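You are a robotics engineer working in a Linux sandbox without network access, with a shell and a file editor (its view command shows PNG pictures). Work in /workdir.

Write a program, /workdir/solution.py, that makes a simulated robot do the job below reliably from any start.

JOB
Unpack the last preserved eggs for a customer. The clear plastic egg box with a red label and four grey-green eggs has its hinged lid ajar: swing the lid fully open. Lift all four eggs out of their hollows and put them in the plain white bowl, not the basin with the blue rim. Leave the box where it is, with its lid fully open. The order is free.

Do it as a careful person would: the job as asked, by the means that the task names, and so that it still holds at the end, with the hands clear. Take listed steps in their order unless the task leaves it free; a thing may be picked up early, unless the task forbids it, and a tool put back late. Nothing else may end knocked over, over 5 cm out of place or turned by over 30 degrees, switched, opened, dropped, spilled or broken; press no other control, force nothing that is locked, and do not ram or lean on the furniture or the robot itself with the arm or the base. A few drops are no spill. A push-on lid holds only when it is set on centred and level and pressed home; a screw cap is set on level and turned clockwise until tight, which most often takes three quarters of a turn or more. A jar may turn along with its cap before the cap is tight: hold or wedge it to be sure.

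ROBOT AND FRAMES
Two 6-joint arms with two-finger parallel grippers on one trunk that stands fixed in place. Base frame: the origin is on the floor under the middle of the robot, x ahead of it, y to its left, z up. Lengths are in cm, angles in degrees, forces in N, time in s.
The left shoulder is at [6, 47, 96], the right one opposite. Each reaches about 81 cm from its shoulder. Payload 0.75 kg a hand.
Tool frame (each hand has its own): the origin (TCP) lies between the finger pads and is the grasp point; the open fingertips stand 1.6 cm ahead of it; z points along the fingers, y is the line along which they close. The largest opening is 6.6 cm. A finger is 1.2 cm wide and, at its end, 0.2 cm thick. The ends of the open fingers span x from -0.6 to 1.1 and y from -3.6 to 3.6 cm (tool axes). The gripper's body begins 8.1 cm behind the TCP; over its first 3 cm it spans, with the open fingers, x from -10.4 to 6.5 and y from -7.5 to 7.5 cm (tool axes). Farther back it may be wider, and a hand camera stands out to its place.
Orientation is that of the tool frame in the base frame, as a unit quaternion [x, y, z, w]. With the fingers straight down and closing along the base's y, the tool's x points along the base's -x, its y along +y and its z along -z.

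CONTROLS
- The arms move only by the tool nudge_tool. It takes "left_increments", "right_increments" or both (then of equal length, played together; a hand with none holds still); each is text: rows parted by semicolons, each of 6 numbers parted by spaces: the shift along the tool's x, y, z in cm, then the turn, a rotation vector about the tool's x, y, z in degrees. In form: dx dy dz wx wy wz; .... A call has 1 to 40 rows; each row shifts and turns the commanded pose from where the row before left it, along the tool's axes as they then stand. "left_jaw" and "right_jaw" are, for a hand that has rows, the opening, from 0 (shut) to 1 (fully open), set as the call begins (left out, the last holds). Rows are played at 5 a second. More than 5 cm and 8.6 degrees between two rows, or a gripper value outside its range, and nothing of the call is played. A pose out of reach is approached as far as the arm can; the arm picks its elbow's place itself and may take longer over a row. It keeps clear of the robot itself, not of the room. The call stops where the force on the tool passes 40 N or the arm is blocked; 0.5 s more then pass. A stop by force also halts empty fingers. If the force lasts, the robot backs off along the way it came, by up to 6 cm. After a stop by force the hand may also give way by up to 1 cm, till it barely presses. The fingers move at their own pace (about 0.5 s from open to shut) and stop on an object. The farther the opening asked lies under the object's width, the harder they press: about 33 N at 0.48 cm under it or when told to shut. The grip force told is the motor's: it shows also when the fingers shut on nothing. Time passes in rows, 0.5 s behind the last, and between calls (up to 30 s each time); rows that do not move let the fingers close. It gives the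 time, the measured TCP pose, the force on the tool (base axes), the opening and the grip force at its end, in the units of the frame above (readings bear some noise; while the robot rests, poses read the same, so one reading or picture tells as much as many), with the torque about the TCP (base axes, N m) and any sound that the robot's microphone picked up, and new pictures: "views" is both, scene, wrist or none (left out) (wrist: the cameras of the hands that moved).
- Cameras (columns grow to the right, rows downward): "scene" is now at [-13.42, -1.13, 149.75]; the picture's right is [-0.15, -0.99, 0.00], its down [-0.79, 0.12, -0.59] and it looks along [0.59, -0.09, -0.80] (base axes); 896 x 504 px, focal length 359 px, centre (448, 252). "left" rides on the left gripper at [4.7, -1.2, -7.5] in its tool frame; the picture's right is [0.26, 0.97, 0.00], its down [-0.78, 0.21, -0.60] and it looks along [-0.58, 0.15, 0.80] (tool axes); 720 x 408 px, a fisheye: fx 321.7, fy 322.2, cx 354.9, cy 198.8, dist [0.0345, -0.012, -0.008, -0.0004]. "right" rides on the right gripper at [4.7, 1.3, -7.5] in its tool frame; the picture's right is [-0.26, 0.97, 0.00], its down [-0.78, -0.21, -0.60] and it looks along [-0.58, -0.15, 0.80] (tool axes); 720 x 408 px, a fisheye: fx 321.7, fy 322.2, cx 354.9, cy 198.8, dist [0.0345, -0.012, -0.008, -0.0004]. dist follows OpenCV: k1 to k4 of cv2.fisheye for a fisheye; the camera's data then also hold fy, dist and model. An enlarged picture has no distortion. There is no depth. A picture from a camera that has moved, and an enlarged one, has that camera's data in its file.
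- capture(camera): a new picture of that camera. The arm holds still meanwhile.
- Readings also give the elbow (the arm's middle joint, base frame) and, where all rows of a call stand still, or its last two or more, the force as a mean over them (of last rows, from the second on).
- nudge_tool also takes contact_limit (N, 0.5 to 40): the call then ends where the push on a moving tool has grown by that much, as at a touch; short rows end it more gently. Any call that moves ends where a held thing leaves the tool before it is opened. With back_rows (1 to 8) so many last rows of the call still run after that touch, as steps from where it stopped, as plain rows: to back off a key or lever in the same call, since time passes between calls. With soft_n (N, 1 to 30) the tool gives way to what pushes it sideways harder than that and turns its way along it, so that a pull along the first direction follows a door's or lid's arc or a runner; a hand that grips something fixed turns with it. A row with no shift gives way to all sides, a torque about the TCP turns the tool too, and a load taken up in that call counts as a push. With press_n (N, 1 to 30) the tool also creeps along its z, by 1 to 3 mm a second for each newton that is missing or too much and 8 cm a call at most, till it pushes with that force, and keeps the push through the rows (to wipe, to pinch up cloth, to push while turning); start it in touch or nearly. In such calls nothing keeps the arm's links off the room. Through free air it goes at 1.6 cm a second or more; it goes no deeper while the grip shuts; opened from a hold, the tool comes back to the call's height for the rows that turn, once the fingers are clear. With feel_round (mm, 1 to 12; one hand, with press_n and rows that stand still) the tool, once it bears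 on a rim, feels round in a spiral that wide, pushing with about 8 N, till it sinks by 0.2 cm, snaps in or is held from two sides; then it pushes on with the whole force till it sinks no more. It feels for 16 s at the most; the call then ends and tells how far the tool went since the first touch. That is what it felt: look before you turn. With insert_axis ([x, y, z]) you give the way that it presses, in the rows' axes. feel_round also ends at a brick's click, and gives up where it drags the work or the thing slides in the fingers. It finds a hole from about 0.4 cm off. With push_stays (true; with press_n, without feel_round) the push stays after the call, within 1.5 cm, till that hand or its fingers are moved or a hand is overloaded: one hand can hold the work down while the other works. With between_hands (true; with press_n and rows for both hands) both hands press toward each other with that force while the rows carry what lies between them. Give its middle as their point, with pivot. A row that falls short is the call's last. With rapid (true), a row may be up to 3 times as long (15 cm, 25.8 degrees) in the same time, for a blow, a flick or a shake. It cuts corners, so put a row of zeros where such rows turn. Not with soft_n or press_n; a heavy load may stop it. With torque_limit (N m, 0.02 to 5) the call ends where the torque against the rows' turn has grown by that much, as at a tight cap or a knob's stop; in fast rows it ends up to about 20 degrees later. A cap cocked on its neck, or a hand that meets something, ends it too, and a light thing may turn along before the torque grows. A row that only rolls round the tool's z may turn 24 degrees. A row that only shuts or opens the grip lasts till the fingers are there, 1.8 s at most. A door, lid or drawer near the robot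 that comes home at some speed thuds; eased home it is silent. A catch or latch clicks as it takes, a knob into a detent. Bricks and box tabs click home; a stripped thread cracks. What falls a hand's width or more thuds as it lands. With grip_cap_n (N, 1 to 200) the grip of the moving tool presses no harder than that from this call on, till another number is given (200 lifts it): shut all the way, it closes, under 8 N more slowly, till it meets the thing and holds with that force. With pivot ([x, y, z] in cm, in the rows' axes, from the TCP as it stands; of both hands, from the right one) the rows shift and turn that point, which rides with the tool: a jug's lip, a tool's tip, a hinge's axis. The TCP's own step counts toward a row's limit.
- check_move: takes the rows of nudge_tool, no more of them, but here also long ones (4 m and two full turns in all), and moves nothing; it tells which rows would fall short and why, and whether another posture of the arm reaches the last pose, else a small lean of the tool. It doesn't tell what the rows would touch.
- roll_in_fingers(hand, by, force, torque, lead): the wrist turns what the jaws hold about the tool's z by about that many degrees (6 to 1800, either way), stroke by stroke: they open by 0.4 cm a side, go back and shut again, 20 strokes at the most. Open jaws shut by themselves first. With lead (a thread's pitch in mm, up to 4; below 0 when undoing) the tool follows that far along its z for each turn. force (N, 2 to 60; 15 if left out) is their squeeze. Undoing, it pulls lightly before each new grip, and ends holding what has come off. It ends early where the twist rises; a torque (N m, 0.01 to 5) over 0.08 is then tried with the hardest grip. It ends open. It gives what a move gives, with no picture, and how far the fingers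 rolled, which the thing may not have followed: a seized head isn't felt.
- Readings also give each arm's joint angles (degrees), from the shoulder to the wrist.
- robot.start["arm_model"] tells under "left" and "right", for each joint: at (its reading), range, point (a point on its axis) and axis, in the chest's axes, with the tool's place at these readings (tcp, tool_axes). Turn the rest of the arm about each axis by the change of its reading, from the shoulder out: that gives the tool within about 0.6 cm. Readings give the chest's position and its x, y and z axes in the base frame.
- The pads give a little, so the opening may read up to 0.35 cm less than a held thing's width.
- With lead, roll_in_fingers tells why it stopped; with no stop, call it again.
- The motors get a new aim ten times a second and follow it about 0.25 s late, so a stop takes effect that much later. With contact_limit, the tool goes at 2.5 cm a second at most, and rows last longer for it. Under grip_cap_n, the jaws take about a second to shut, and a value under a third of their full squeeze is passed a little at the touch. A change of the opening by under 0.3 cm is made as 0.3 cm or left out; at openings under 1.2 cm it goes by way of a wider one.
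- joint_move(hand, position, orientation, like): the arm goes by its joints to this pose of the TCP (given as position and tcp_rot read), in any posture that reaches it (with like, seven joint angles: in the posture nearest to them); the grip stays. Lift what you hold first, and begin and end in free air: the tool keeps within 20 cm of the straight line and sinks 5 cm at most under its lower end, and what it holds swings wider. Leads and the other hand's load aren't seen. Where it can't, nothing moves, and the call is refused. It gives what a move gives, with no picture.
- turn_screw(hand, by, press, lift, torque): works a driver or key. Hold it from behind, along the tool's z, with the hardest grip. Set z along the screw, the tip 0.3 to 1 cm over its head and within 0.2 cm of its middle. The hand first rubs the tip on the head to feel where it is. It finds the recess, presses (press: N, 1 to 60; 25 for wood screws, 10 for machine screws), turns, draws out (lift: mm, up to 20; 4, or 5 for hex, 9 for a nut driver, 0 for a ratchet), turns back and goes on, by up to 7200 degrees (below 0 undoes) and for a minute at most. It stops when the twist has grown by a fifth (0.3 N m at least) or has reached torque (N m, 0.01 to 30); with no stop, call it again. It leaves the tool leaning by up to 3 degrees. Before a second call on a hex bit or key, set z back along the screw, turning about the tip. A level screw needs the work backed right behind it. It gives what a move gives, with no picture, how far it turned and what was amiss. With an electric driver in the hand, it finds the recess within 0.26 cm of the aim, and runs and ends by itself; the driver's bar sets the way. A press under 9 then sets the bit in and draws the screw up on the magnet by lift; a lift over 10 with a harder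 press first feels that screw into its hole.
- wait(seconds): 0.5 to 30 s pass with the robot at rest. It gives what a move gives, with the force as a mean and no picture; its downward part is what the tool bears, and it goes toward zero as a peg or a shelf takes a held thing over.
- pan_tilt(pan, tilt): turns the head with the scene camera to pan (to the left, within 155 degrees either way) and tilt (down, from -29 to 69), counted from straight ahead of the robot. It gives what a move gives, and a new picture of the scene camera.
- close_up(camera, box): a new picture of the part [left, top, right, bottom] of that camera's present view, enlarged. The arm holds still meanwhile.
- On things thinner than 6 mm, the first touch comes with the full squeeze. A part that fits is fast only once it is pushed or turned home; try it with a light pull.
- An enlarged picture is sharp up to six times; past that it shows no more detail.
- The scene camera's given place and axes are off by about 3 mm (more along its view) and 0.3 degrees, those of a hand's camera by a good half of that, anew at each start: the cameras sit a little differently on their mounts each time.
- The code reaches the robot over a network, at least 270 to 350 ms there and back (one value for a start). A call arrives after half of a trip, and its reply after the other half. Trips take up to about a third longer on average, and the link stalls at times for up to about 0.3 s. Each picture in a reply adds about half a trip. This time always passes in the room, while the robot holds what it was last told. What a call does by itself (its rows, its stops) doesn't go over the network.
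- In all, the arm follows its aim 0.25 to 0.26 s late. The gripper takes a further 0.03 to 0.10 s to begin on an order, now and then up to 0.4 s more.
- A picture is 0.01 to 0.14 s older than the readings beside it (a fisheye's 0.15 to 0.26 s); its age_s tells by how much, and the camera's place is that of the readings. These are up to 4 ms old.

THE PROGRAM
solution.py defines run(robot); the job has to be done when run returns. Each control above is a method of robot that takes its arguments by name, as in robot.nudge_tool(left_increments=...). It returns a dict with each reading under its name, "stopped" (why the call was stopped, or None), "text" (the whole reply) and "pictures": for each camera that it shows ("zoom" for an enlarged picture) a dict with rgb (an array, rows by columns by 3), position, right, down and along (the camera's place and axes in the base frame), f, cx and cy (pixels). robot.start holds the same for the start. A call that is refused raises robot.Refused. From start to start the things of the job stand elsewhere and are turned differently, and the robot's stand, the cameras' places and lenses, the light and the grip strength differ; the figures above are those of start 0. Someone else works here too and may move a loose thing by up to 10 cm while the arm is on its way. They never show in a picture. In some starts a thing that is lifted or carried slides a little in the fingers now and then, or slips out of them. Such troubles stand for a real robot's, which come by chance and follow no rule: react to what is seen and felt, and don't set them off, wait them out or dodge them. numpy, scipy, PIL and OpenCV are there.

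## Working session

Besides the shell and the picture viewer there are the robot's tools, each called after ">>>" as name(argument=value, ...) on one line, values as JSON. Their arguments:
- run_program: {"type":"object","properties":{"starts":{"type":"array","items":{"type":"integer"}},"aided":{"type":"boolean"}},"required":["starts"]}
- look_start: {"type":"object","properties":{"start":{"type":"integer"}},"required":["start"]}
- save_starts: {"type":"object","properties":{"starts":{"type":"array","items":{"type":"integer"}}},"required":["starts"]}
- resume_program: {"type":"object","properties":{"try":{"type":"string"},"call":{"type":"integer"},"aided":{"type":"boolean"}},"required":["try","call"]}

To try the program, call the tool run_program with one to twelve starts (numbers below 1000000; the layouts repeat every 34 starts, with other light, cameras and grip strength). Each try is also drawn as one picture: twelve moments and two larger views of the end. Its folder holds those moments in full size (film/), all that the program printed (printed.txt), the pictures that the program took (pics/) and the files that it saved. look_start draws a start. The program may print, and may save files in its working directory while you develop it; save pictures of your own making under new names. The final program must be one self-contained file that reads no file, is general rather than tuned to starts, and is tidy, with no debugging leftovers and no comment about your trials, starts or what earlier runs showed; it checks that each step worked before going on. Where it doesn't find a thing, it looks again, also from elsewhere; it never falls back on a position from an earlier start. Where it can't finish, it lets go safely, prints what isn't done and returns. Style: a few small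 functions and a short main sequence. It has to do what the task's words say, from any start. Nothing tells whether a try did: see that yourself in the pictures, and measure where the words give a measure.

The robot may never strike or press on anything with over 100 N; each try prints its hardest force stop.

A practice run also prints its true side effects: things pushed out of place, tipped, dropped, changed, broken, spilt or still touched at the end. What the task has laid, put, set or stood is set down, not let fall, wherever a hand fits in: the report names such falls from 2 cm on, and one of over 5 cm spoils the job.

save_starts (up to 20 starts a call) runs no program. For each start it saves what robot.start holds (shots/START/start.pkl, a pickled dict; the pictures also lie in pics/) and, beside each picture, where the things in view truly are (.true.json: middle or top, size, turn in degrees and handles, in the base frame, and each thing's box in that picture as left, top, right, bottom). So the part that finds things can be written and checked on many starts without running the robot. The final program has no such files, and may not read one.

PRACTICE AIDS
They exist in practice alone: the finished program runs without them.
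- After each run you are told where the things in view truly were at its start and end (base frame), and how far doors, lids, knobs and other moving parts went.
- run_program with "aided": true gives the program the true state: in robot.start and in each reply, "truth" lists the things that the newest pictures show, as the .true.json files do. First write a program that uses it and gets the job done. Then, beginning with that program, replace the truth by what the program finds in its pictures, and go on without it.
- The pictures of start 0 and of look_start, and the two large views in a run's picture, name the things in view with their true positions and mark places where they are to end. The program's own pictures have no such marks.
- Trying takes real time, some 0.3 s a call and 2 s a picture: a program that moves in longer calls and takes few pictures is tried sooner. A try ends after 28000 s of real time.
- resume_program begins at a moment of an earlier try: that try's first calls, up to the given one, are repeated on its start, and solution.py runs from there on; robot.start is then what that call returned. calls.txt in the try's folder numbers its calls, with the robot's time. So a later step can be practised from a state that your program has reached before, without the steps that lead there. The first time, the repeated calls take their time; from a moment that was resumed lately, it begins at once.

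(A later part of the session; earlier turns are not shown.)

View /workdir/shots/0/pics/000_scene.png

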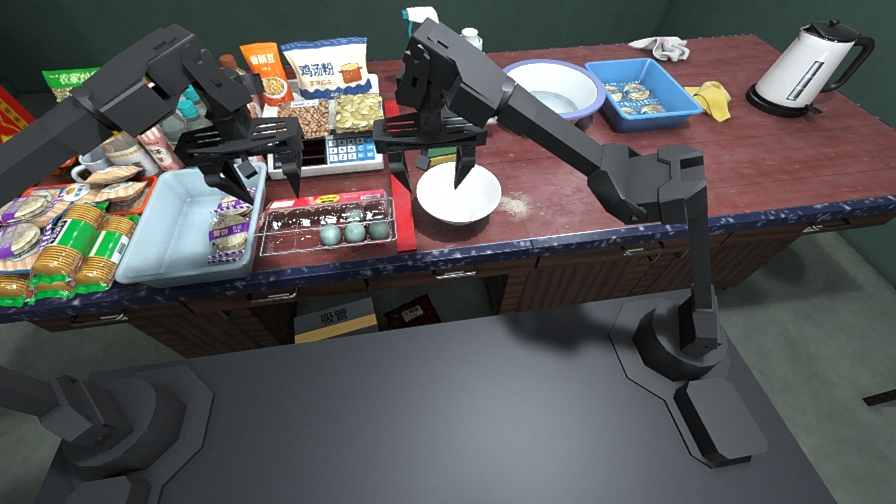

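```bash
cd /workdir; cat > tab.py <<'E'
import json,pickle,numpy as np
for s in range(34):
    T={}
    for c in ('scene','left','right'):
        for t in json.load(open(f'shots/{s}/pics/000_{c}.true.json'))['things']:
            T[(t['name'],tuple(t['centre']))]=t
    d=pickle.load(open(f'shots/{s}/start.pkl','rb'))
    print('---',s,'L',d['left_position'],'R',d['right_position'],'cam',d['pictures']['scene']['position'],d['head pan, tilt'], d['chest position'])
    for (n,c),t in sorted(T.items()):
        if 'lid' in n: print('  lid',c,'h',t.get('handles'),'piv',t.get('pivot'),'ax',t.get('axis'),t.get('now'),t.get('shut_open'))
        elif 'egg box' in n or 'bowl' in n or 'basin' in n: print('  ',n,c,t['size'],t['yaw'],t['foot_top_z'])
    print('   eggs',[(c,t['yaw'],t['size'][:2]) for (n,c),t in sorted(T.items()) if 'preserved' in n])
    print('   other',sorted(set(n for (n,c) in T if not any(k in n for k in ('egg','bowl','key')))))
E
python3 tab.py
```

```text
--- 0 L [29.68, 19.4, 112.15] R [28.47, -5.81, 111.97] cam [-13.42  -1.13 149.75] [-8.8, 53.5] [-0.0, -0.0, 96.01]
   large egg box (43.5, 16.9, 86.4) [28.2, 12.2, 2.8] -90.0 [85.0, 87.7]
  lid (44.8, 16.9, 92.2) h [[38.0, 16.9, 93.2]] piv [49.9, 16.9, 87.8] ax [0.0, 1.0, 0.0] 23.6 [0.0, 170.0]
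   noodle bowl (44.5, -12.7, 89.2) [19.0, 18.7, 8.5] 56.0 [85.0, 93.5]
   eggs [((40.6, 16.9, 87.5), -91.0, [4.5, 5.4]), ((40.7, 6.1, 87.5), -90.0, [4.5, 5.4]), ((40.7, 11.5, 87.5), 90.0, [4.5, 5.4]), ((46.4, 11.5, 87.5), 90.0, [4.5, 5.4])]
   other ['bottle cap', 'sweet rice cracker pack', 'white tray']
--- 1 L [28.42, 21.21, 112.19] R [30.05, -47.04, 115.81] cam [-1.2560e+01 -1.2000e-01  1.5092e+02] [-0.9, 44.9] [0.01, -0.01, 96.0]
   large egg box (43.5, 21.9, 86.4) [28.2, 12.2, 2.8] -90.0 [85.0, 87.7]
  lid (44.8, 21.9, 92.2) h [[38.0, 21.9, 93.2]] piv [49.9, 21.9, 87.8] ax [0.0, 1.0, 0.0] 23.6 [0.0, 170.0]
   noodle bowl (44.2, -10.7, 89.2) [19.0, 18.7, 8.5] 41.0 [85.0, 93.5]
   eggs [((40.6, 21.9, 87.5), -91.0, [4.5, 5.4]), ((40.7, 11.1, 87.5), -90.0, [4.5, 5.4]), ((40.7, 16.5, 87.5), 90.0, [4.5, 5.4]), ((46.4, 16.5, 87.5), 90.0, [4.5, 5.4])]
   other ['sweet rice cracker pack', 'white tray']
--- 2 L [29.06, 20.3, 112.22] R [30.06, -47.02, 115.84] cam [-12.53   1.93 151.41] [13.3, 41.4] [0.0, 0.01, 96.01]
   large egg box (43.5, 21.9, 86.4) [28.2, 12.2, 2.8] -90.0 [85.0, 87.7]
  lid (44.8, 21.9, 92.2) h [[38.0, 21.9, 93.2]] piv [49.9, 21.9, 87.8] ax [0.0, 1.0, 0.0] 23.6 [0.0, 170.0]
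   noodle bowl (43.7, -19.4, 89.2) [19.0, 18.7, 8.5] -57.0 [85.0, 93.5]
   eggs [((40.6, 21.9, 87.5), -91.0, [4.5, 5.4]), ((40.7, 11.1, 87.5), -90.0, [4.5, 5.4]), ((40.7, 16.5, 87.5), 90.0, [4.5, 5.4]), ((46.4, 16.5, 87.5), 90.0, [4.5, 5.4])]
   other ['sweet rice cracker pack', 'white tray']
--- 3 L [26.44, 12.04, 112.15] R [28.2, -6.96, 112.08] cam [-12.94   1.72 150.6 ] [12.6, 47.2] [0.01, 0.01, 96.0]
   large egg box (43.5, 11.9, 86.4) [28.2, 12.2, 2.8] -90.0 [85.0, 87.7]
  lid (44.8, 11.9, 92.2) h [[38.0, 11.9, 93.2]] piv [49.9, 11.9, 87.8] ax [0.0, 1.0, 0.0] 23.6 [0.0, 170.0]
   noodle bowl (46.7, -17.0, 89.2) [19.0, 18.7, 8.5] 23.0 [85.0, 93.5]
   eggs [((40.6, 11.9, 87.5), -91.0, [4.5, 5.4]), ((40.7, 1.1, 87.5), -90.0, [4.5, 5.4]), ((40.7, 6.5, 87.5), 90.0, [4.5, 5.4]), ((46.4, 6.5, 87.5), 90.0, [4.5, 5.4])]
   other ['sweet rice cracker pack', 'white tray']
--- 4 L [30.04, 18.79, 112.2] R [27.88, -8.07, 112.07] cam [-13.1    1.4  150.25] [10.4, 49.7] [0.02, -0.01, 96.0]
   large egg box (48.5, 16.9, 86.4) [28.2, 12.2, 2.8] -90.0 [85.0, 87.7]
  lid (49.8, 16.9, 92.2) h [[43.0, 16.9, 93.2]] piv [54.9, 16.9, 87.8] ax [0.0, 1.0, 0.0] 23.6 [0.0, 170.0]
   noodle bowl (48.5, -14.3, 89.2) [19.0, 18.7, 8.5] -82.0 [85.0, 93.5]
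   eggs [((45.6, 16.9, 87.5), -91.0, [4.5, 5.4]), ((45.7, 6.0, 87.5), -90.0, [4.5, 5.4]), ((45.7, 11.4, 87.5), 90.0, [4.5, 5.4]), ((51.4, 11.4, 87.5), 90.0, [4.5, 5.4])]
   other ['sweet rice cracker pack', 'white tray']
--- 5 L [29.13, 20.22, 115.95] R [27.22, -10.15, 112.07] cam [-12.1   -1.65 152.23] [-10.9, 36.0] [0.02, 0.0, 96.0]
   large egg box (48.5, 11.9, 86.4) [28.2, 12.2, 2.8] -90.0 [85.0, 87.7]
  lid (49.8, 11.9, 92.2) h [[43.0, 11.9, 93.2]] piv [54.9, 11.9, 87.8] ax [0.0, 1.0, 0.0] 23.6 [0.0, 170.0]
   noodle bowl (54.7, -17.0, 89.2) [19.0, 18.7, 8.5] 21.0 [85.0, 93.5]
   eggs [((45.6, 11.9, 87.5), -91.0, [4.5, 5.4]), ((45.7, 1.1, 87.5), -90.0, [4.5, 5.4]), ((45.7, 6.5, 87.5), 90.0, [4.5, 5.4]), ((51.4, 6.5, 87.5), 90.0, [4.5, 5.4])]
   other ['bottle cap', 'sweet rice cracker pack', 'white tray']
--- 6 L [30.89, 17.39, 112.12] R [27.27, -9.9, 112.09] cam [-12.29  -0.98 151.57] [-6.6, 40.4] [0.0, -0.0, 95.99]
   large egg box (48.5, 11.9, 86.4) [28.2, 12.2, 2.8] -90.0 [85.0, 87.7]
  lid (49.8, 11.9, 92.2) h [[43.0, 11.9, 93.2]] piv [54.9, 11.9, 87.8] ax [0.0, 1.0, 0.0] 23.6 [0.0, 170.0]
   noodle bowl (48.4, -23.1, 89.2) [19.0, 18.7, 8.5] -86.0 [85.0, 93.5]
   eggs [((45.6, 11.9, 87.5), -91.0, [4.5, 5.4]), ((45.7, 1.0, 87.5), -90.0, [4.5, 5.4]), ((45.7, 6.4, 87.5), 90.0, [4.5, 5.4]), ((51.4, 6.4, 87.5), 90.0, [4.5, 5.4])]
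   other ['bottle cap', 'sweet rice cracker pack', 'white tray']
--- 7 L [32.02, 26.97, 112.22] R [28.61, -4.9, 112.05] cam [-12.27   0.98 151.59] [6.6, 40.3] [0.01, -0.0, 96.0]
   large egg box (48.5, 21.9, 86.4) [28.2, 12.2, 2.8] -90.0 [85.0, 87.7]
  lid (49.8, 21.9, 92.2) h [[43.0, 21.9, 93.2]] piv [54.9, 21.9, 87.8] ax [0.0, 1.0, 0.0] 23.6 [0.0, 170.0]
   noodle bowl (51.4, -8.9, 89.2) [19.0, 18.7, 8.5] -164.0 [85.0, 93.5]
   eggs [((45.6, 21.9, 87.5), -91.0, [4.5, 5.4]), ((45.7, 11.0, 87.5), -90.0, [4.5, 5.4]), ((45.7, 16.4, 87.5), 90.0, [4.5, 5.4]), ((51.4, 16.4, 87.5), 90.0, [4.5, 5.4])]
   other ['bottle cap', 'sweet rice cracker pack', 'white tray']
--- 8 L [32.81, 25.98, 112.24] R [28.62, -4.81, 112.01] cam [-13.71  -0.68 149.35] [-5.6, 56.7] [-0.0, 0.01, 96.0]
   large egg box (43.5, 16.9, 86.4) [28.2, 12.2, 2.8] -90.0 [85.0, 87.7]
  lid (44.8, 16.9, 92.2) h [[38.0, 16.9, 93.2]] piv [49.9, 16.9, 87.8] ax [0.0, 1.0, 0.0] 23.6 [0.0, 170.0]
   noodle bowl (42.0, -10.3, 89.2) [19.0, 18.7, 8.5] 97.0 [85.0, 93.5]
   eggs [((40.6, 16.9, 87.5), -91.0, [4.5, 5.4]), ((40.7, 6.1, 87.5), -90.0, [4.5, 5.4]), ((40.7, 11.4, 87.5), 90.0, [4.5, 5.4]), ((46.4, 11.4, 87.5), 90.0, [4.5, 5.4])]
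   other ['bottle cap', 'milk tea bottle', 'sweet rice cracker pack', 'white tray']
--- 9 L [26.58, 11.74, 114.76] R [27.5, -9.19, 112.1] cam [-13.3    0.76 149.84] [5.9, 52.8] [-0.0, 0.0, 95.99]
   large egg box (38.5, 11.9, 86.4) [28.2, 12.2, 2.8] -90.0 [85.0, 87.7]
  lid (39.8, 11.9, 92.2) h [[33.0, 11.9, 93.2]] piv [44.9, 11.9, 87.8] ax [0.0, 1.0, 0.0] 23.6 [0.0, 170.0]
   noodle bowl (41.0, -26.1, 89.2) [19.0, 18.7, 8.5] -158.0 [85.0, 93.5]
   eggs [((35.6, 11.9, 87.5), -91.0, [4.5, 5.4]), ((35.7, 1.1, 87.5), -90.0, [4.5, 5.4]), ((35.7, 6.4, 87.5), 90.0, [4.5, 5.4]), ((41.4, 6.4, 87.5), 90.0, [4.5, 5.4])]
   other ['bottle cap', 'sweet rice cracker pack', 'white tray']
--- 10 L [29.34, 19.95, 112.21] R [28.67, -4.7, 111.97] cam [-12.17  -1.64 152.09] [-10.9, 37.0] [-0.02, -0.0, 96.0]
   large egg box (48.5, 21.9, 86.4) [28.2, 12.2, 2.8] -90.0 [85.0, 87.7]
  lid (49.8, 21.9, 92.2) h [[43.0, 21.9, 93.2]] piv [54.9, 21.9, 87.8] ax [0.0, 1.0, 0.0] 23.6 [0.0, 170.0]
   noodle bowl (49.8, -19.3, 89.2) [19.0, 18.7, 8.5] -83.0 [85.0, 93.5]
   eggs [((45.6, 21.9, 87.5), -91.0, [4.5, 5.4]), ((45.7, 11.1, 87.5), -90.0, [4.5, 5.4]), ((45.7, 16.5, 87.5), 90.0, [4.5, 5.4]), ((51.4, 16.5, 87.5), 90.0, [4.5, 5.4])]
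   other ['sweet rice cracker pack', 'white tray']
--- 11 L [28.36, 21.32, 112.28] R [28.48, -5.65, 112.04] cam [-12.67  -0.95 150.83] [-6.8, 45.5] [-0.01, 0.01, 96.0]
   large egg box (48.5, 16.9, 86.4) [28.2, 12.2, 2.8] -90.0 [85.0, 87.7]
  lid (49.8, 16.9, 92.2) h [[43.0, 16.9, 93.2]] piv [54.9, 16.9, 87.8] ax [0.0, 1.0, 0.0] 23.6 [0.0, 170.0]
   noodle bowl (55.4, -21.0, 89.2) [19.0, 18.7, 8.5] 171.0 [85.0, 93.5]
   eggs [((45.6, 16.9, 87.5), -91.0, [4.5, 5.4]), ((45.7, 6.1, 87.5), -90.0, [4.5, 5.4]), ((45.7, 11.5, 87.5), 90.0, [4.5, 5.4]), ((51.4, 11.5, 87.5), 90.0, [4.5, 5.4])]
   other ['sweet rice cracker pack', 'white tray']
--- 12 L [29.48, 19.58, 115.7] R [27.79, -8.42, 112.11] cam [-12.03  -0.69 152.09] [-4.6, 37.0] [0.0, -0.01, 96.0]
   large egg box (43.5, 11.9, 86.4) [28.2, 12.2, 2.8] -90.0 [85.0, 87.7]
  lid (44.8, 11.9, 92.2) h [[38.0, 11.9, 93.2]] piv [49.9, 11.9, 87.8] ax [0.0, 1.0, 0.0] 23.6 [0.0, 170.0]
   noodle bowl (46.1, -19.2, 89.2) [19.0, 18.7, 8.5] 81.0 [85.0, 93.5]
   eggs [((40.6, 11.9, 87.5), -91.0, [4.5, 5.4]), ((40.7, 1.1, 87.5), -90.0, [4.5, 5.4]), ((40.7, 6.5, 87.5), 90.0, [4.5, 5.4]), ((46.4, 6.5, 87.5), 90.0, [4.5, 5.4])]
   other ['bottle cap', 'sweet rice cracker pack', 'white tray']
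--- 13 L [30.67, 17.75, 112.19] R [28.13, -7.05, 112.01] cam [-1.3140e+01 -4.0000e-02  1.5001e+02] [-0.2, 51.5] [0.01, -0.01, 96.01]
   large egg box (43.5, 11.9, 86.4) [28.2, 12.2, 2.8] -90.0 [85.0, 87.7]
  lid (44.8, 11.9, 92.2) h [[38.0, 11.9, 93.2]] piv [49.9, 11.9, 87.8] ax [0.0, 1.0, 0.0] 23.6 [0.0, 170.0]
   noodle bowl (46.0, -22.9, 89.2) [19.0, 18.7, 8.5] -27.0 [85.0, 93.5]
   eggs [((40.6, 11.9, 87.5), -91.0, [4.5, 5.4]), ((40.7, 1.1, 87.5), -90.0, [4.5, 5.4]), ((40.7, 6.5, 87.5), 90.0, [4.5, 5.4]), ((46.4, 6.5, 87.5), 90.0, [4.5, 5.4])]
   other ['bottle cap', 'sweet rice cracker pack', 'white tray']
--- 14 L [29.88, 19.02, 112.14] R [27.92, -8.02, 112.11] cam [-13.42  -1.69 149.89] [-13.0, 52.4] [-0.01, -0.01, 96.0]
   large egg box (48.5, 16.9, 86.4) [28.2, 12.2, 2.8] -90.0 [85.0, 87.7]
  lid (49.8, 16.9, 92.2) h [[43.0, 16.9, 93.2]] piv [54.9, 16.9, 87.8] ax [0.0, 1.0, 0.0] 23.6 [0.0, 170.0]
   noodle bowl (51.3, -19.2, 89.2) [19.0, 18.7, 8.5] -96.0 [85.0, 93.5]
   eggs [((45.6, 16.9, 87.5), -91.0, [4.5, 5.4]), ((45.7, 6.1, 87.5), -90.0, [4.5, 5.4]), ((45.7, 11.5, 87.5), 90.0, [4.5, 5.4]), ((51.4, 11.5, 87.5), 90.0, [4.5, 5.4])]
   other ['sweet rice cracker pack', 'white tray']
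--- 15 L [32.42, 26.42, 112.21] R [28.55, -5.27, 112.02] cam [-13.13  -0.89 150.11] [-6.7, 50.8] [0.01, -0.0, 96.02]
   large egg box (43.5, 16.9, 86.4) [28.2, 12.2, 2.8] -90.0 [85.0, 87.7]
  lid (44.8, 16.9, 92.2) h [[38.0, 16.9, 93.2]] piv [49.9, 16.9, 87.8] ax [0.0, 1.0, 0.0] 23.6 [0.0, 170.0]
   noodle bowl (42.9, -21.6, 89.2) [19.0, 18.7, 8.5] 83.0 [85.0, 93.5]
   eggs [((40.6, 16.9, 87.5), -91.0, [4.5, 5.4]), ((40.7, 6.1, 87.5), -90.0, [4.5, 5.4]), ((40.7, 11.4, 87.5), 90.0, [4.5, 5.4]), ((46.4, 11.4, 87.5), 90.0, [4.5, 5.4])]
   other ['bottle cap', 'milk tea bottle', 'sweet rice cracker pack', 'white tray']
--- 16 L [30.6, 17.96, 112.14] R [26.62, -11.46, 112.1] cam [-12.51  -1.12 151.15] [-7.7, 43.3] [0.01, -0.01, 96.01]
   large egg box (48.5, 11.9, 86.4) [28.2, 12.2, 2.8] -90.0 [85.0, 87.7]
  lid (49.8, 11.9, 92.2) h [[43.0, 11.9, 93.2]] piv [54.9, 11.9, 87.8] ax [0.0, 1.0, 0.0] 23.6 [0.0, 170.0]
   noodle bowl (47.9, -29.0, 89.2) [19.0, 18.7, 8.5] 89.0 [85.0, 93.5]
   eggs [((45.6, 11.9, 87.5), -91.0, [4.5, 5.4]), ((45.7, 1.1, 87.5), -90.0, [4.5, 5.4]), ((45.7, 6.5, 87.5), 90.0, [4.5, 5.4]), ((51.4, 6.5, 87.5), 90.0, [4.5, 5.4])]
   other ['bottle cap', 'sweet rice cracker pack', 'white tray']
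--- 17 L [28.31, 21.41, 115.23] R [30.05, -47.02, 115.84] cam [-12.62   2.49 151.53] [17.1, 40.6] [0.0, -0.0, 96.0]
   large egg box (43.5, 16.9, 86.4) [28.2, 12.2, 2.8] -90.0 [85.0, 87.7]
  lid (44.8, 16.9, 92.2) h [[38.0, 16.9, 93.2]] piv [49.9, 16.9, 87.8] ax [0.0, 1.0, 0.0] 23.6 [0.0, 170.0]
   noodle bowl (43.8, -9.5, 89.2) [19.0, 18.7, 8.5] 2.0 [85.0, 93.5]
   eggs [((40.6, 16.9, 87.5), -91.0, [4.5, 5.4]), ((40.7, 6.1, 87.5), -90.0, [4.5, 5.4]), ((40.7, 11.5, 87.5), 90.0, [4.5, 5.4]), ((46.4, 11.5, 87.5), 90.0, [4.5, 5.4])]
   other ['bottle cap', 'sweet rice cracker pack', 'white tray']
--- 18 L [29.33, 19.87, 112.21] R [28.12, -7.13, 112.11] cam [-12.5   -0.67 151.07] [-4.7, 43.8] [0.01, -0.01, 95.99]
   large egg box (48.5, 16.9, 86.4) [28.2, 12.2, 2.8] -90.0 [85.0, 87.7]
  lid (49.8, 16.9, 92.2) h [[43.0, 16.9, 93.2]] piv [54.9, 16.9, 87.8] ax [0.0, 1.0, 0.0] 23.6 [0.0, 170.0]
   noodle bowl (45.7, -22.8, 89.2) [19.0, 18.7, 8.5] -76.0 [85.0, 93.5]
   eggs [((45.6, 16.9, 87.5), -91.0, [4.5, 5.4]), ((45.7, 6.1, 87.5), -90.0, [4.5, 5.4]), ((45.7, 11.5, 87.5), 90.0, [4.5, 5.4]), ((51.4, 11.5, 87.5), 90.0, [4.5, 5.4])]
   other ['sweet rice cracker pack', 'white tray']
--- 19 L [29.48, 29.7, 115.57] R [30.07, -47.07, 115.85] cam [-1.2170e+01  1.1000e-01  1.5169e+02] [0.8, 39.6] [0.0, -0.0, 95.99]
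   large egg box (43.5, 21.9, 86.4) [28.2, 12.2, 2.8] -90.0 [85.0, 87.7]
  lid (44.8, 21.9, 92.2) h [[38.0, 21.9, 93.2]] piv [49.9, 21.9, 87.8] ax [0.0, 1.0, 0.0] 23.6 [0.0, 170.0]
   noodle bowl (47.0, -13.4, 89.2) [19.0, 18.7, 8.5] -83.0 [85.0, 93.5]
   eggs [((40.6, 21.9, 87.5), -91.0, [4.5, 5.4]), ((40.7, 11.1, 87.5), -90.0, [4.5, 5.4]), ((40.7, 16.5, 87.5), 90.0, [4.5, 5.4]), ((46.4, 16.5, 87.5), 90.0, [4.5, 5.4])]
   other ['bottle cap', 'milk tea bottle', 'sweet rice cracker pack', 'white tray']
--- 20 L [30.64, 17.81, 112.14] R [27.64, -8.84, 112.06] cam [-1.2720e+01 -1.4000e-01  1.5065e+02] [-1.0, 46.8] [-0.0, 0.02, 96.01]
   large egg box (48.5, 11.9, 86.4) [28.2, 12.2, 2.8] -90.0 [85.0, 87.7]
  lid (49.8, 11.9, 92.2) h [[43.0, 11.9, 93.2]] piv [54.9, 11.9, 87.8] ax [0.0, 1.0, 0.0] 23.6 [0.0, 170.0]
   noodle bowl (52.2, -18.7, 89.2) [19.0, 18.7, 8.5] 144.0 [85.0, 93.5]
   eggs [((45.6, 11.9, 87.5), -91.0, [4.5, 5.4]), ((45.7, 1.0, 87.5), -90.0, [4.5, 5.4]), ((45.7, 6.4, 87.5), 90.0, [4.5, 5.4]), ((51.4, 6.4, 87.5), 90.0, [4.5, 5.4])]
   other ['bottle cap', 'sweet rice cracker pack', 'white tray']
--- 21 L [29.63, 19.35, 114.53] R [28.51, -5.66, 112.04] cam [-12.28   0.61 151.5 ] [4.1, 40.9] [-0.01, -0.01, 96.0]
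   large egg box (48.5, 16.9, 86.4) [28.2, 12.2, 2.8] -90.0 [85.0, 87.7]
  lid (49.8, 16.9, 92.2) h [[43.0, 16.9, 93.2]] piv [54.9, 16.9, 87.8] ax [0.0, 1.0, 0.0] 23.6 [0.0, 170.0]
   noodle bowl (51.5, -23.5, 89.2) [19.0, 18.7, 8.5] 143.0 [85.0, 93.5]
   eggs [((45.6, 16.9, 87.5), -91.0, [4.5, 5.4]), ((45.7, 6.1, 87.5), -90.0, [4.5, 5.4]), ((45.7, 11.5, 87.5), 90.0, [4.5, 5.4]), ((51.4, 11.5, 87.5), 90.0, [4.5, 5.4])]
   other ['sweet rice cracker pack', 'white tray']
--- 22 L [32.7, 26.12, 112.25] R [30.05, -46.99, 115.82] cam [-13.64   0.7  149.42] [5.7, 56.1] [0.01, 0.01, 95.99]
   large egg box (38.5, 16.9, 86.4) [28.2, 12.2, 2.8] -90.0 [85.0, 87.7]
  lid (39.8, 16.9, 92.2) h [[33.0, 16.9, 93.2]] piv [44.9, 16.9, 87.8] ax [0.0, 1.0, 0.0] 23.6 [0.0, 170.0]
   noodle bowl (41.8, -17.6, 89.2) [19.0, 18.7, 8.5] -30.0 [85.0, 93.5]
   eggs [((35.6, 16.9, 87.5), -91.0, [4.5, 5.4]), ((35.7, 6.1, 87.5), -90.0, [4.5, 5.4]), ((35.7, 11.5, 87.5), 90.0, [4.5, 5.4]), ((41.4, 11.5, 87.5), 90.0, [4.5, 5.4])]
   other ['bottle cap', 'milk tea bottle', 'sweet rice cracker pack', 'white tray']
--- 23 L [30.24, 18.46, 112.17] R [30.05, -47.01, 115.84] cam [-12.26  -1.37 151.73] [-9.2, 39.3] [0.01, -0.0, 96.0]
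   large egg box (43.5, 16.9, 86.4) [28.2, 12.2, 2.8] -90.0 [85.0, 87.7]
  lid (44.8, 16.9, 92.2) h [[38.0, 16.9, 93.2]] piv [49.9, 16.9, 87.8] ax [0.0, 1.0, 0.0] 23.6 [0.0, 170.0]
   noodle bowl (43.9, -22.7, 89.2) [19.0, 18.7, 8.5] -159.0 [85.0, 93.5]
   eggs [((40.6, 16.9, 87.5), -91.0, [4.5, 5.4]), ((40.7, 6.1, 87.5), -90.0, [4.5, 5.4]), ((40.7, 11.5, 87.5), 90.0, [4.5, 5.4]), ((46.4, 11.5, 87.5), 90.0, [4.5, 5.4])]
   other ['bottle cap', 'sweet rice cracker pack', 'white tray']
--- 24 L [24.38, 66.63, 111.33] R [26.94, -10.75, 112.18] cam [-12.11  -0.51 151.87] [-3.4, 38.4] [-0.01, 0.0, 96.01]
   large egg box (48.5, 11.9, 86.4) [28.2, 12.2, 2.8] -90.0 [85.0, 87.7]
  lid (49.8, 11.9, 92.2) h [[43.0, 11.9, 93.2]] piv [54.9, 11.9, 87.8] ax [0.0, 1.0, 0.0] 23.6 [0.0, 170.0]
   noodle bowl (50.8, -33.7, 89.2) [19.0, 18.7, 8.5] 91.0 [85.0, 93.5]
   eggs [((45.6, 11.9, 87.5), -91.0, [4.5, 5.4]), ((45.7, 1.1, 87.5), -90.0, [4.5, 5.4]), ((45.7, 6.5, 87.5), 90.0, [4.5, 5.4]), ((51.4, 6.5, 87.5), 90.0, [4.5, 5.4])]
   other ['milk biscuit roll', 'sesame biscuit roll', 'sweet rice cracker pack']
--- 25 L [26.93, 10.99, 112.18] R [26.53, -11.72, 112.15] cam [-12.49  -1.99 151.53] [-13.6, 40.7] [-0.01, 0.0, 95.98]
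   large egg box (43.5, 11.9, 86.4) [28.2, 12.2, 2.8] -90.0 [85.0, 87.7]
  lid (44.8, 11.9, 92.2) h [[38.0, 11.9, 93.2]] piv [49.9, 11.9, 87.8] ax [0.0, 1.0, 0.0] 23.6 [0.0, 170.0]
   noodle bowl (45.4, -32.0, 89.2) [19.0, 18.7, 8.5] -123.0 [85.0, 93.5]
   eggs [((40.6, 11.9, 87.5), -91.0, [4.5, 5.4]), ((40.7, 1.1, 87.5), -90.0, [4.5, 5.4]), ((40.7, 6.5, 87.5), 90.0, [4.5, 5.4]), ((46.4, 6.5, 87.5), 90.0, [4.5, 5.4])]
   other ['sweet rice cracker pack', 'white tray']
--- 26 L [28.67, 20.85, 112.25] R [30.06, -47.03, 115.79] cam [-12.13  -0.95 151.91] [-6.3, 38.1] [-0.0, -0.0, 96.0]
   large egg box (43.5, 16.9, 86.4) [28.2, 12.2, 2.8] -90.0 [85.0, 87.7]
  lid (44.8, 16.9, 92.2) h [[38.0, 16.9, 93.2]] piv [49.9, 16.9, 87.8] ax [0.0, 1.0, 0.0] 23.6 [0.0, 170.0]
   noodle bowl (42.9, -10.0, 89.2) [19.0, 18.7, 8.5] -5.0 [85.0, 93.5]
   eggs [((40.6, 16.9, 87.5), -91.0, [4.5, 5.4]), ((40.7, 6.1, 87.5), -90.0, [4.5, 5.4]), ((40.7, 11.5, 87.5), 90.0, [4.5, 5.4]), ((46.4, 11.5, 87.5), 90.0, [4.5, 5.4])]
   other ['bottle cap', 'sweet rice cracker pack', 'white tray']
--- 27 L [27.34, 22.53, 116.09] R [28.39, -6.07, 112.04] cam [-13.28   1.33 149.98] [10.2, 51.7] [-0.01, 0.0, 96.01]
   large egg box (43.5, 16.9, 86.4) [28.2, 12.2, 2.8] -90.0 [85.0, 87.7]
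  lid (44.8, 16.9, 92.2) h [[38.0, 16.9, 93.2]] piv [49.9, 16.9, 87.8] ax [0.0, 1.0, 0.0] 23.6 [0.0, 170.0]
   noodle bowl (48.1, -19.0, 89.2) [19.0, 18.7, 8.5] 99.0 [85.0, 93.5]
   eggs [((40.6, 16.9, 87.5), -91.0, [4.5, 5.4]), ((40.7, 6.1, 87.5), -90.0, [4.5, 5.4]), ((40.7, 11.5, 87.5), 90.0, [4.5, 5.4]), ((46.4, 11.5, 87.5), 90.0, [4.5, 5.4])]
   other ['bottle cap', 'sweet rice cracker pack', 'white tray']
--- 28 L [30.3, 28.88, 112.24] R [30.05, -47.02, 115.87] cam [-12.72  -0.76 150.71] [-5.5, 46.3] [-0.0, 0.02, 96.01]
   large egg box (38.5, 21.9, 86.4) [28.2, 12.2, 2.8] -90.0 [85.0, 87.7]
  lid (39.8, 21.9, 92.2) h [[33.0, 21.9, 93.2]] piv [44.9, 21.9, 87.8] ax [0.0, 1.0, 0.0] 23.6 [0.0, 170.0]
   noodle bowl (42.1, -14.1, 89.2) [19.0, 18.7, 8.5] -87.0 [85.0, 93.5]
   eggs [((35.6, 21.9, 87.5), -91.0, [4.5, 5.4]), ((35.7, 11.1, 87.5), -90.0, [4.5, 5.4]), ((35.7, 16.5, 87.5), 90.0, [4.5, 5.4]), ((41.4, 16.5, 87.5), 90.0, [4.5, 5.4])]
   other ['bottle cap', 'sweet rice cracker pack', 'white tray']
--- 29 L [26.65, 11.53, 112.11] R [26.96, -10.73, 112.14] cam [-12.01  -0.35 152.11] [-2.2, 36.8] [0.0, -0.01, 96.0]
   large egg box (43.5, 11.9, 86.4) [28.2, 12.2, 2.8] -90.0 [85.0, 87.7]
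  lid (44.8, 11.9, 92.2) h [[38.0, 11.9, 93.2]] piv [49.9, 11.9, 87.8] ax [0.0, 1.0, 0.0] 23.6 [0.0, 170.0]
   noodle bowl (43.7, -22.6, 89.2) [19.0, 18.7, 8.5] -67.0 [85.0, 93.5]
   eggs [((40.6, 11.9, 87.5), -91.0, [4.5, 5.4]), ((40.7, 1.1, 87.5), -90.0, [4.5, 5.4]), ((40.7, 6.5, 87.5), 90.0, [4.5, 5.4]), ((46.4, 6.5, 87.5), 90.0, [4.5, 5.4])]
   other ['sweet rice cracker pack', 'white tray']
--- 30 L [28.94, 20.54, 112.16] R [30.04, -47.02, 115.81] cam [-12.39   0.17 151.25] [1.1, 42.6] [0.0, -0.02, 95.99]
   large egg box (43.5, 16.9, 86.4) [28.2, 12.2, 2.8] -90.0 [85.0, 87.7]
  lid (44.8, 16.9, 92.2) h [[38.0, 16.9, 93.2]] piv [49.9, 16.9, 87.8] ax [0.0, 1.0, 0.0] 23.6 [0.0, 170.0]
   noodle bowl (49.7, -24.3, 89.2) [19.0, 18.7, 8.5] -177.0 [85.0, 93.5]
   eggs [((40.6, 16.9, 87.5), -91.0, [4.5, 5.4]), ((40.7, 6.1, 87.5), -90.0, [4.5, 5.4]), ((40.7, 11.5, 87.5), 90.0, [4.5, 5.4]), ((46.4, 11.5, 87.5), 90.0, [4.5, 5.4])]
   other ['bottle cap', 'sweet rice cracker pack', 'white tray']
--- 31 L [30.62, 28.51, 112.27] R [30.06, -47.0, 115.79] cam [-12.34  -0.32 151.36] [-2.2, 41.9] [0.01, -0.01, 95.99]
   large egg box (43.5, 21.9, 86.4) [28.2, 12.2, 2.8] -90.0 [85.0, 87.7]
  lid (44.8, 21.9, 92.2) h [[38.0, 21.9, 93.2]] piv [49.9, 21.9, 87.8] ax [0.0, 1.0, 0.0] 23.6 [0.0, 170.0]
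   noodle bowl (44.2, -19.8, 89.2) [19.0, 18.7, 8.5] 100.0 [85.0, 93.5]
   eggs [((40.6, 21.9, 87.5), -91.0, [4.5, 5.4]), ((40.7, 11.1, 87.5), -90.0, [4.5, 5.4]), ((40.7, 16.5, 87.5), 90.0, [4.5, 5.4]), ((46.4, 16.5, 87.5), 90.0, [4.5, 5.4])]
   other ['bottle cap', 'sweet rice cracker pack', 'white tray']
--- 32 L [30.66, 17.87, 112.2] R [30.03, -47.02, 115.83] cam [-12.56  -0.26 150.92] [-1.8, 44.9] [0.0, -0.0, 96.01]
   large egg box (48.5, 16.9, 86.4) [28.2, 12.2, 2.8] -90.0 [85.0, 87.7]
  lid (49.8, 16.9, 92.2) h [[43.0, 16.9, 93.2]] piv [54.9, 16.9, 87.8] ax [0.0, 1.0, 0.0] 23.6 [0.0, 170.0]
   noodle bowl (48.8, -14.7, 89.2) [19.0, 18.7, 8.5] 118.0 [85.0, 93.5]
   eggs [((45.6, 16.9, 87.5), -91.0, [4.5, 5.4]), ((45.7, 6.1, 87.5), -90.0, [4.5, 5.4]), ((45.7, 11.5, 87.5), 90.0, [4.5, 5.4]), ((51.4, 11.5, 87.5), 90.0, [4.5, 5.4])]
   other ['sweet rice cracker pack', 'white tray']
--- 33 L [30.05, 18.78, 112.24] R [28.01, -7.63, 112.08] cam [-13.52  -1.91 149.84] [-14.9, 52.8] [-0.02, 0.01, 96.0]
   large egg box (43.5, 16.9, 86.4) [28.2, 12.2, 2.8] -90.0 [85.0, 87.7]
  lid (44.8, 16.9, 92.2) h [[38.0, 16.9, 93.2]] piv [49.9, 16.9, 87.8] ax [0.0, 1.0, 0.0] 23.6 [0.0, 170.0]
   noodle bowl (49.7, -21.8, 89.2) [19.0, 18.7, 8.5] 111.0 [85.0, 93.5]
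   eggs [((40.6, 16.9, 87.5), -91.0, [4.5, 5.4]), ((40.7, 6.1, 87.5), -90.0, [4.5, 5.4]), ((40.7, 11.5, 87.5), 90.0, [4.5, 5.4]), ((46.4, 11.5, 87.5), 90.0, [4.5, 5.4])]
   other ['bottle cap', 'sweet rice cracker pack', 'white tray']
```

```bash
cd /workdir; mkdir -p v; cat > mont.py <<'E'
import cv2,numpy as np,sys
for k in range(3):
    ims=[]
    for s in range(k*12,min(34,k*12+12)):
        im=cv2.imread(f'shots/{s}/pics/000_scene.png')[0:340,100:740].copy()
        cv2.putText(im,str(s),(5,25),0,1,(0,255,255),2)
        ims.append(im)
    while len(ims)<12: ims.append(np.zeros_like(ims[0]))
    cv2.imwrite(f'v/m{k}.jpg',np.vstack([np.hstack(ims[i*3:i*3+3]) for i in range(4)]))
E
python3 mont.py
```

```text
(no output)
```

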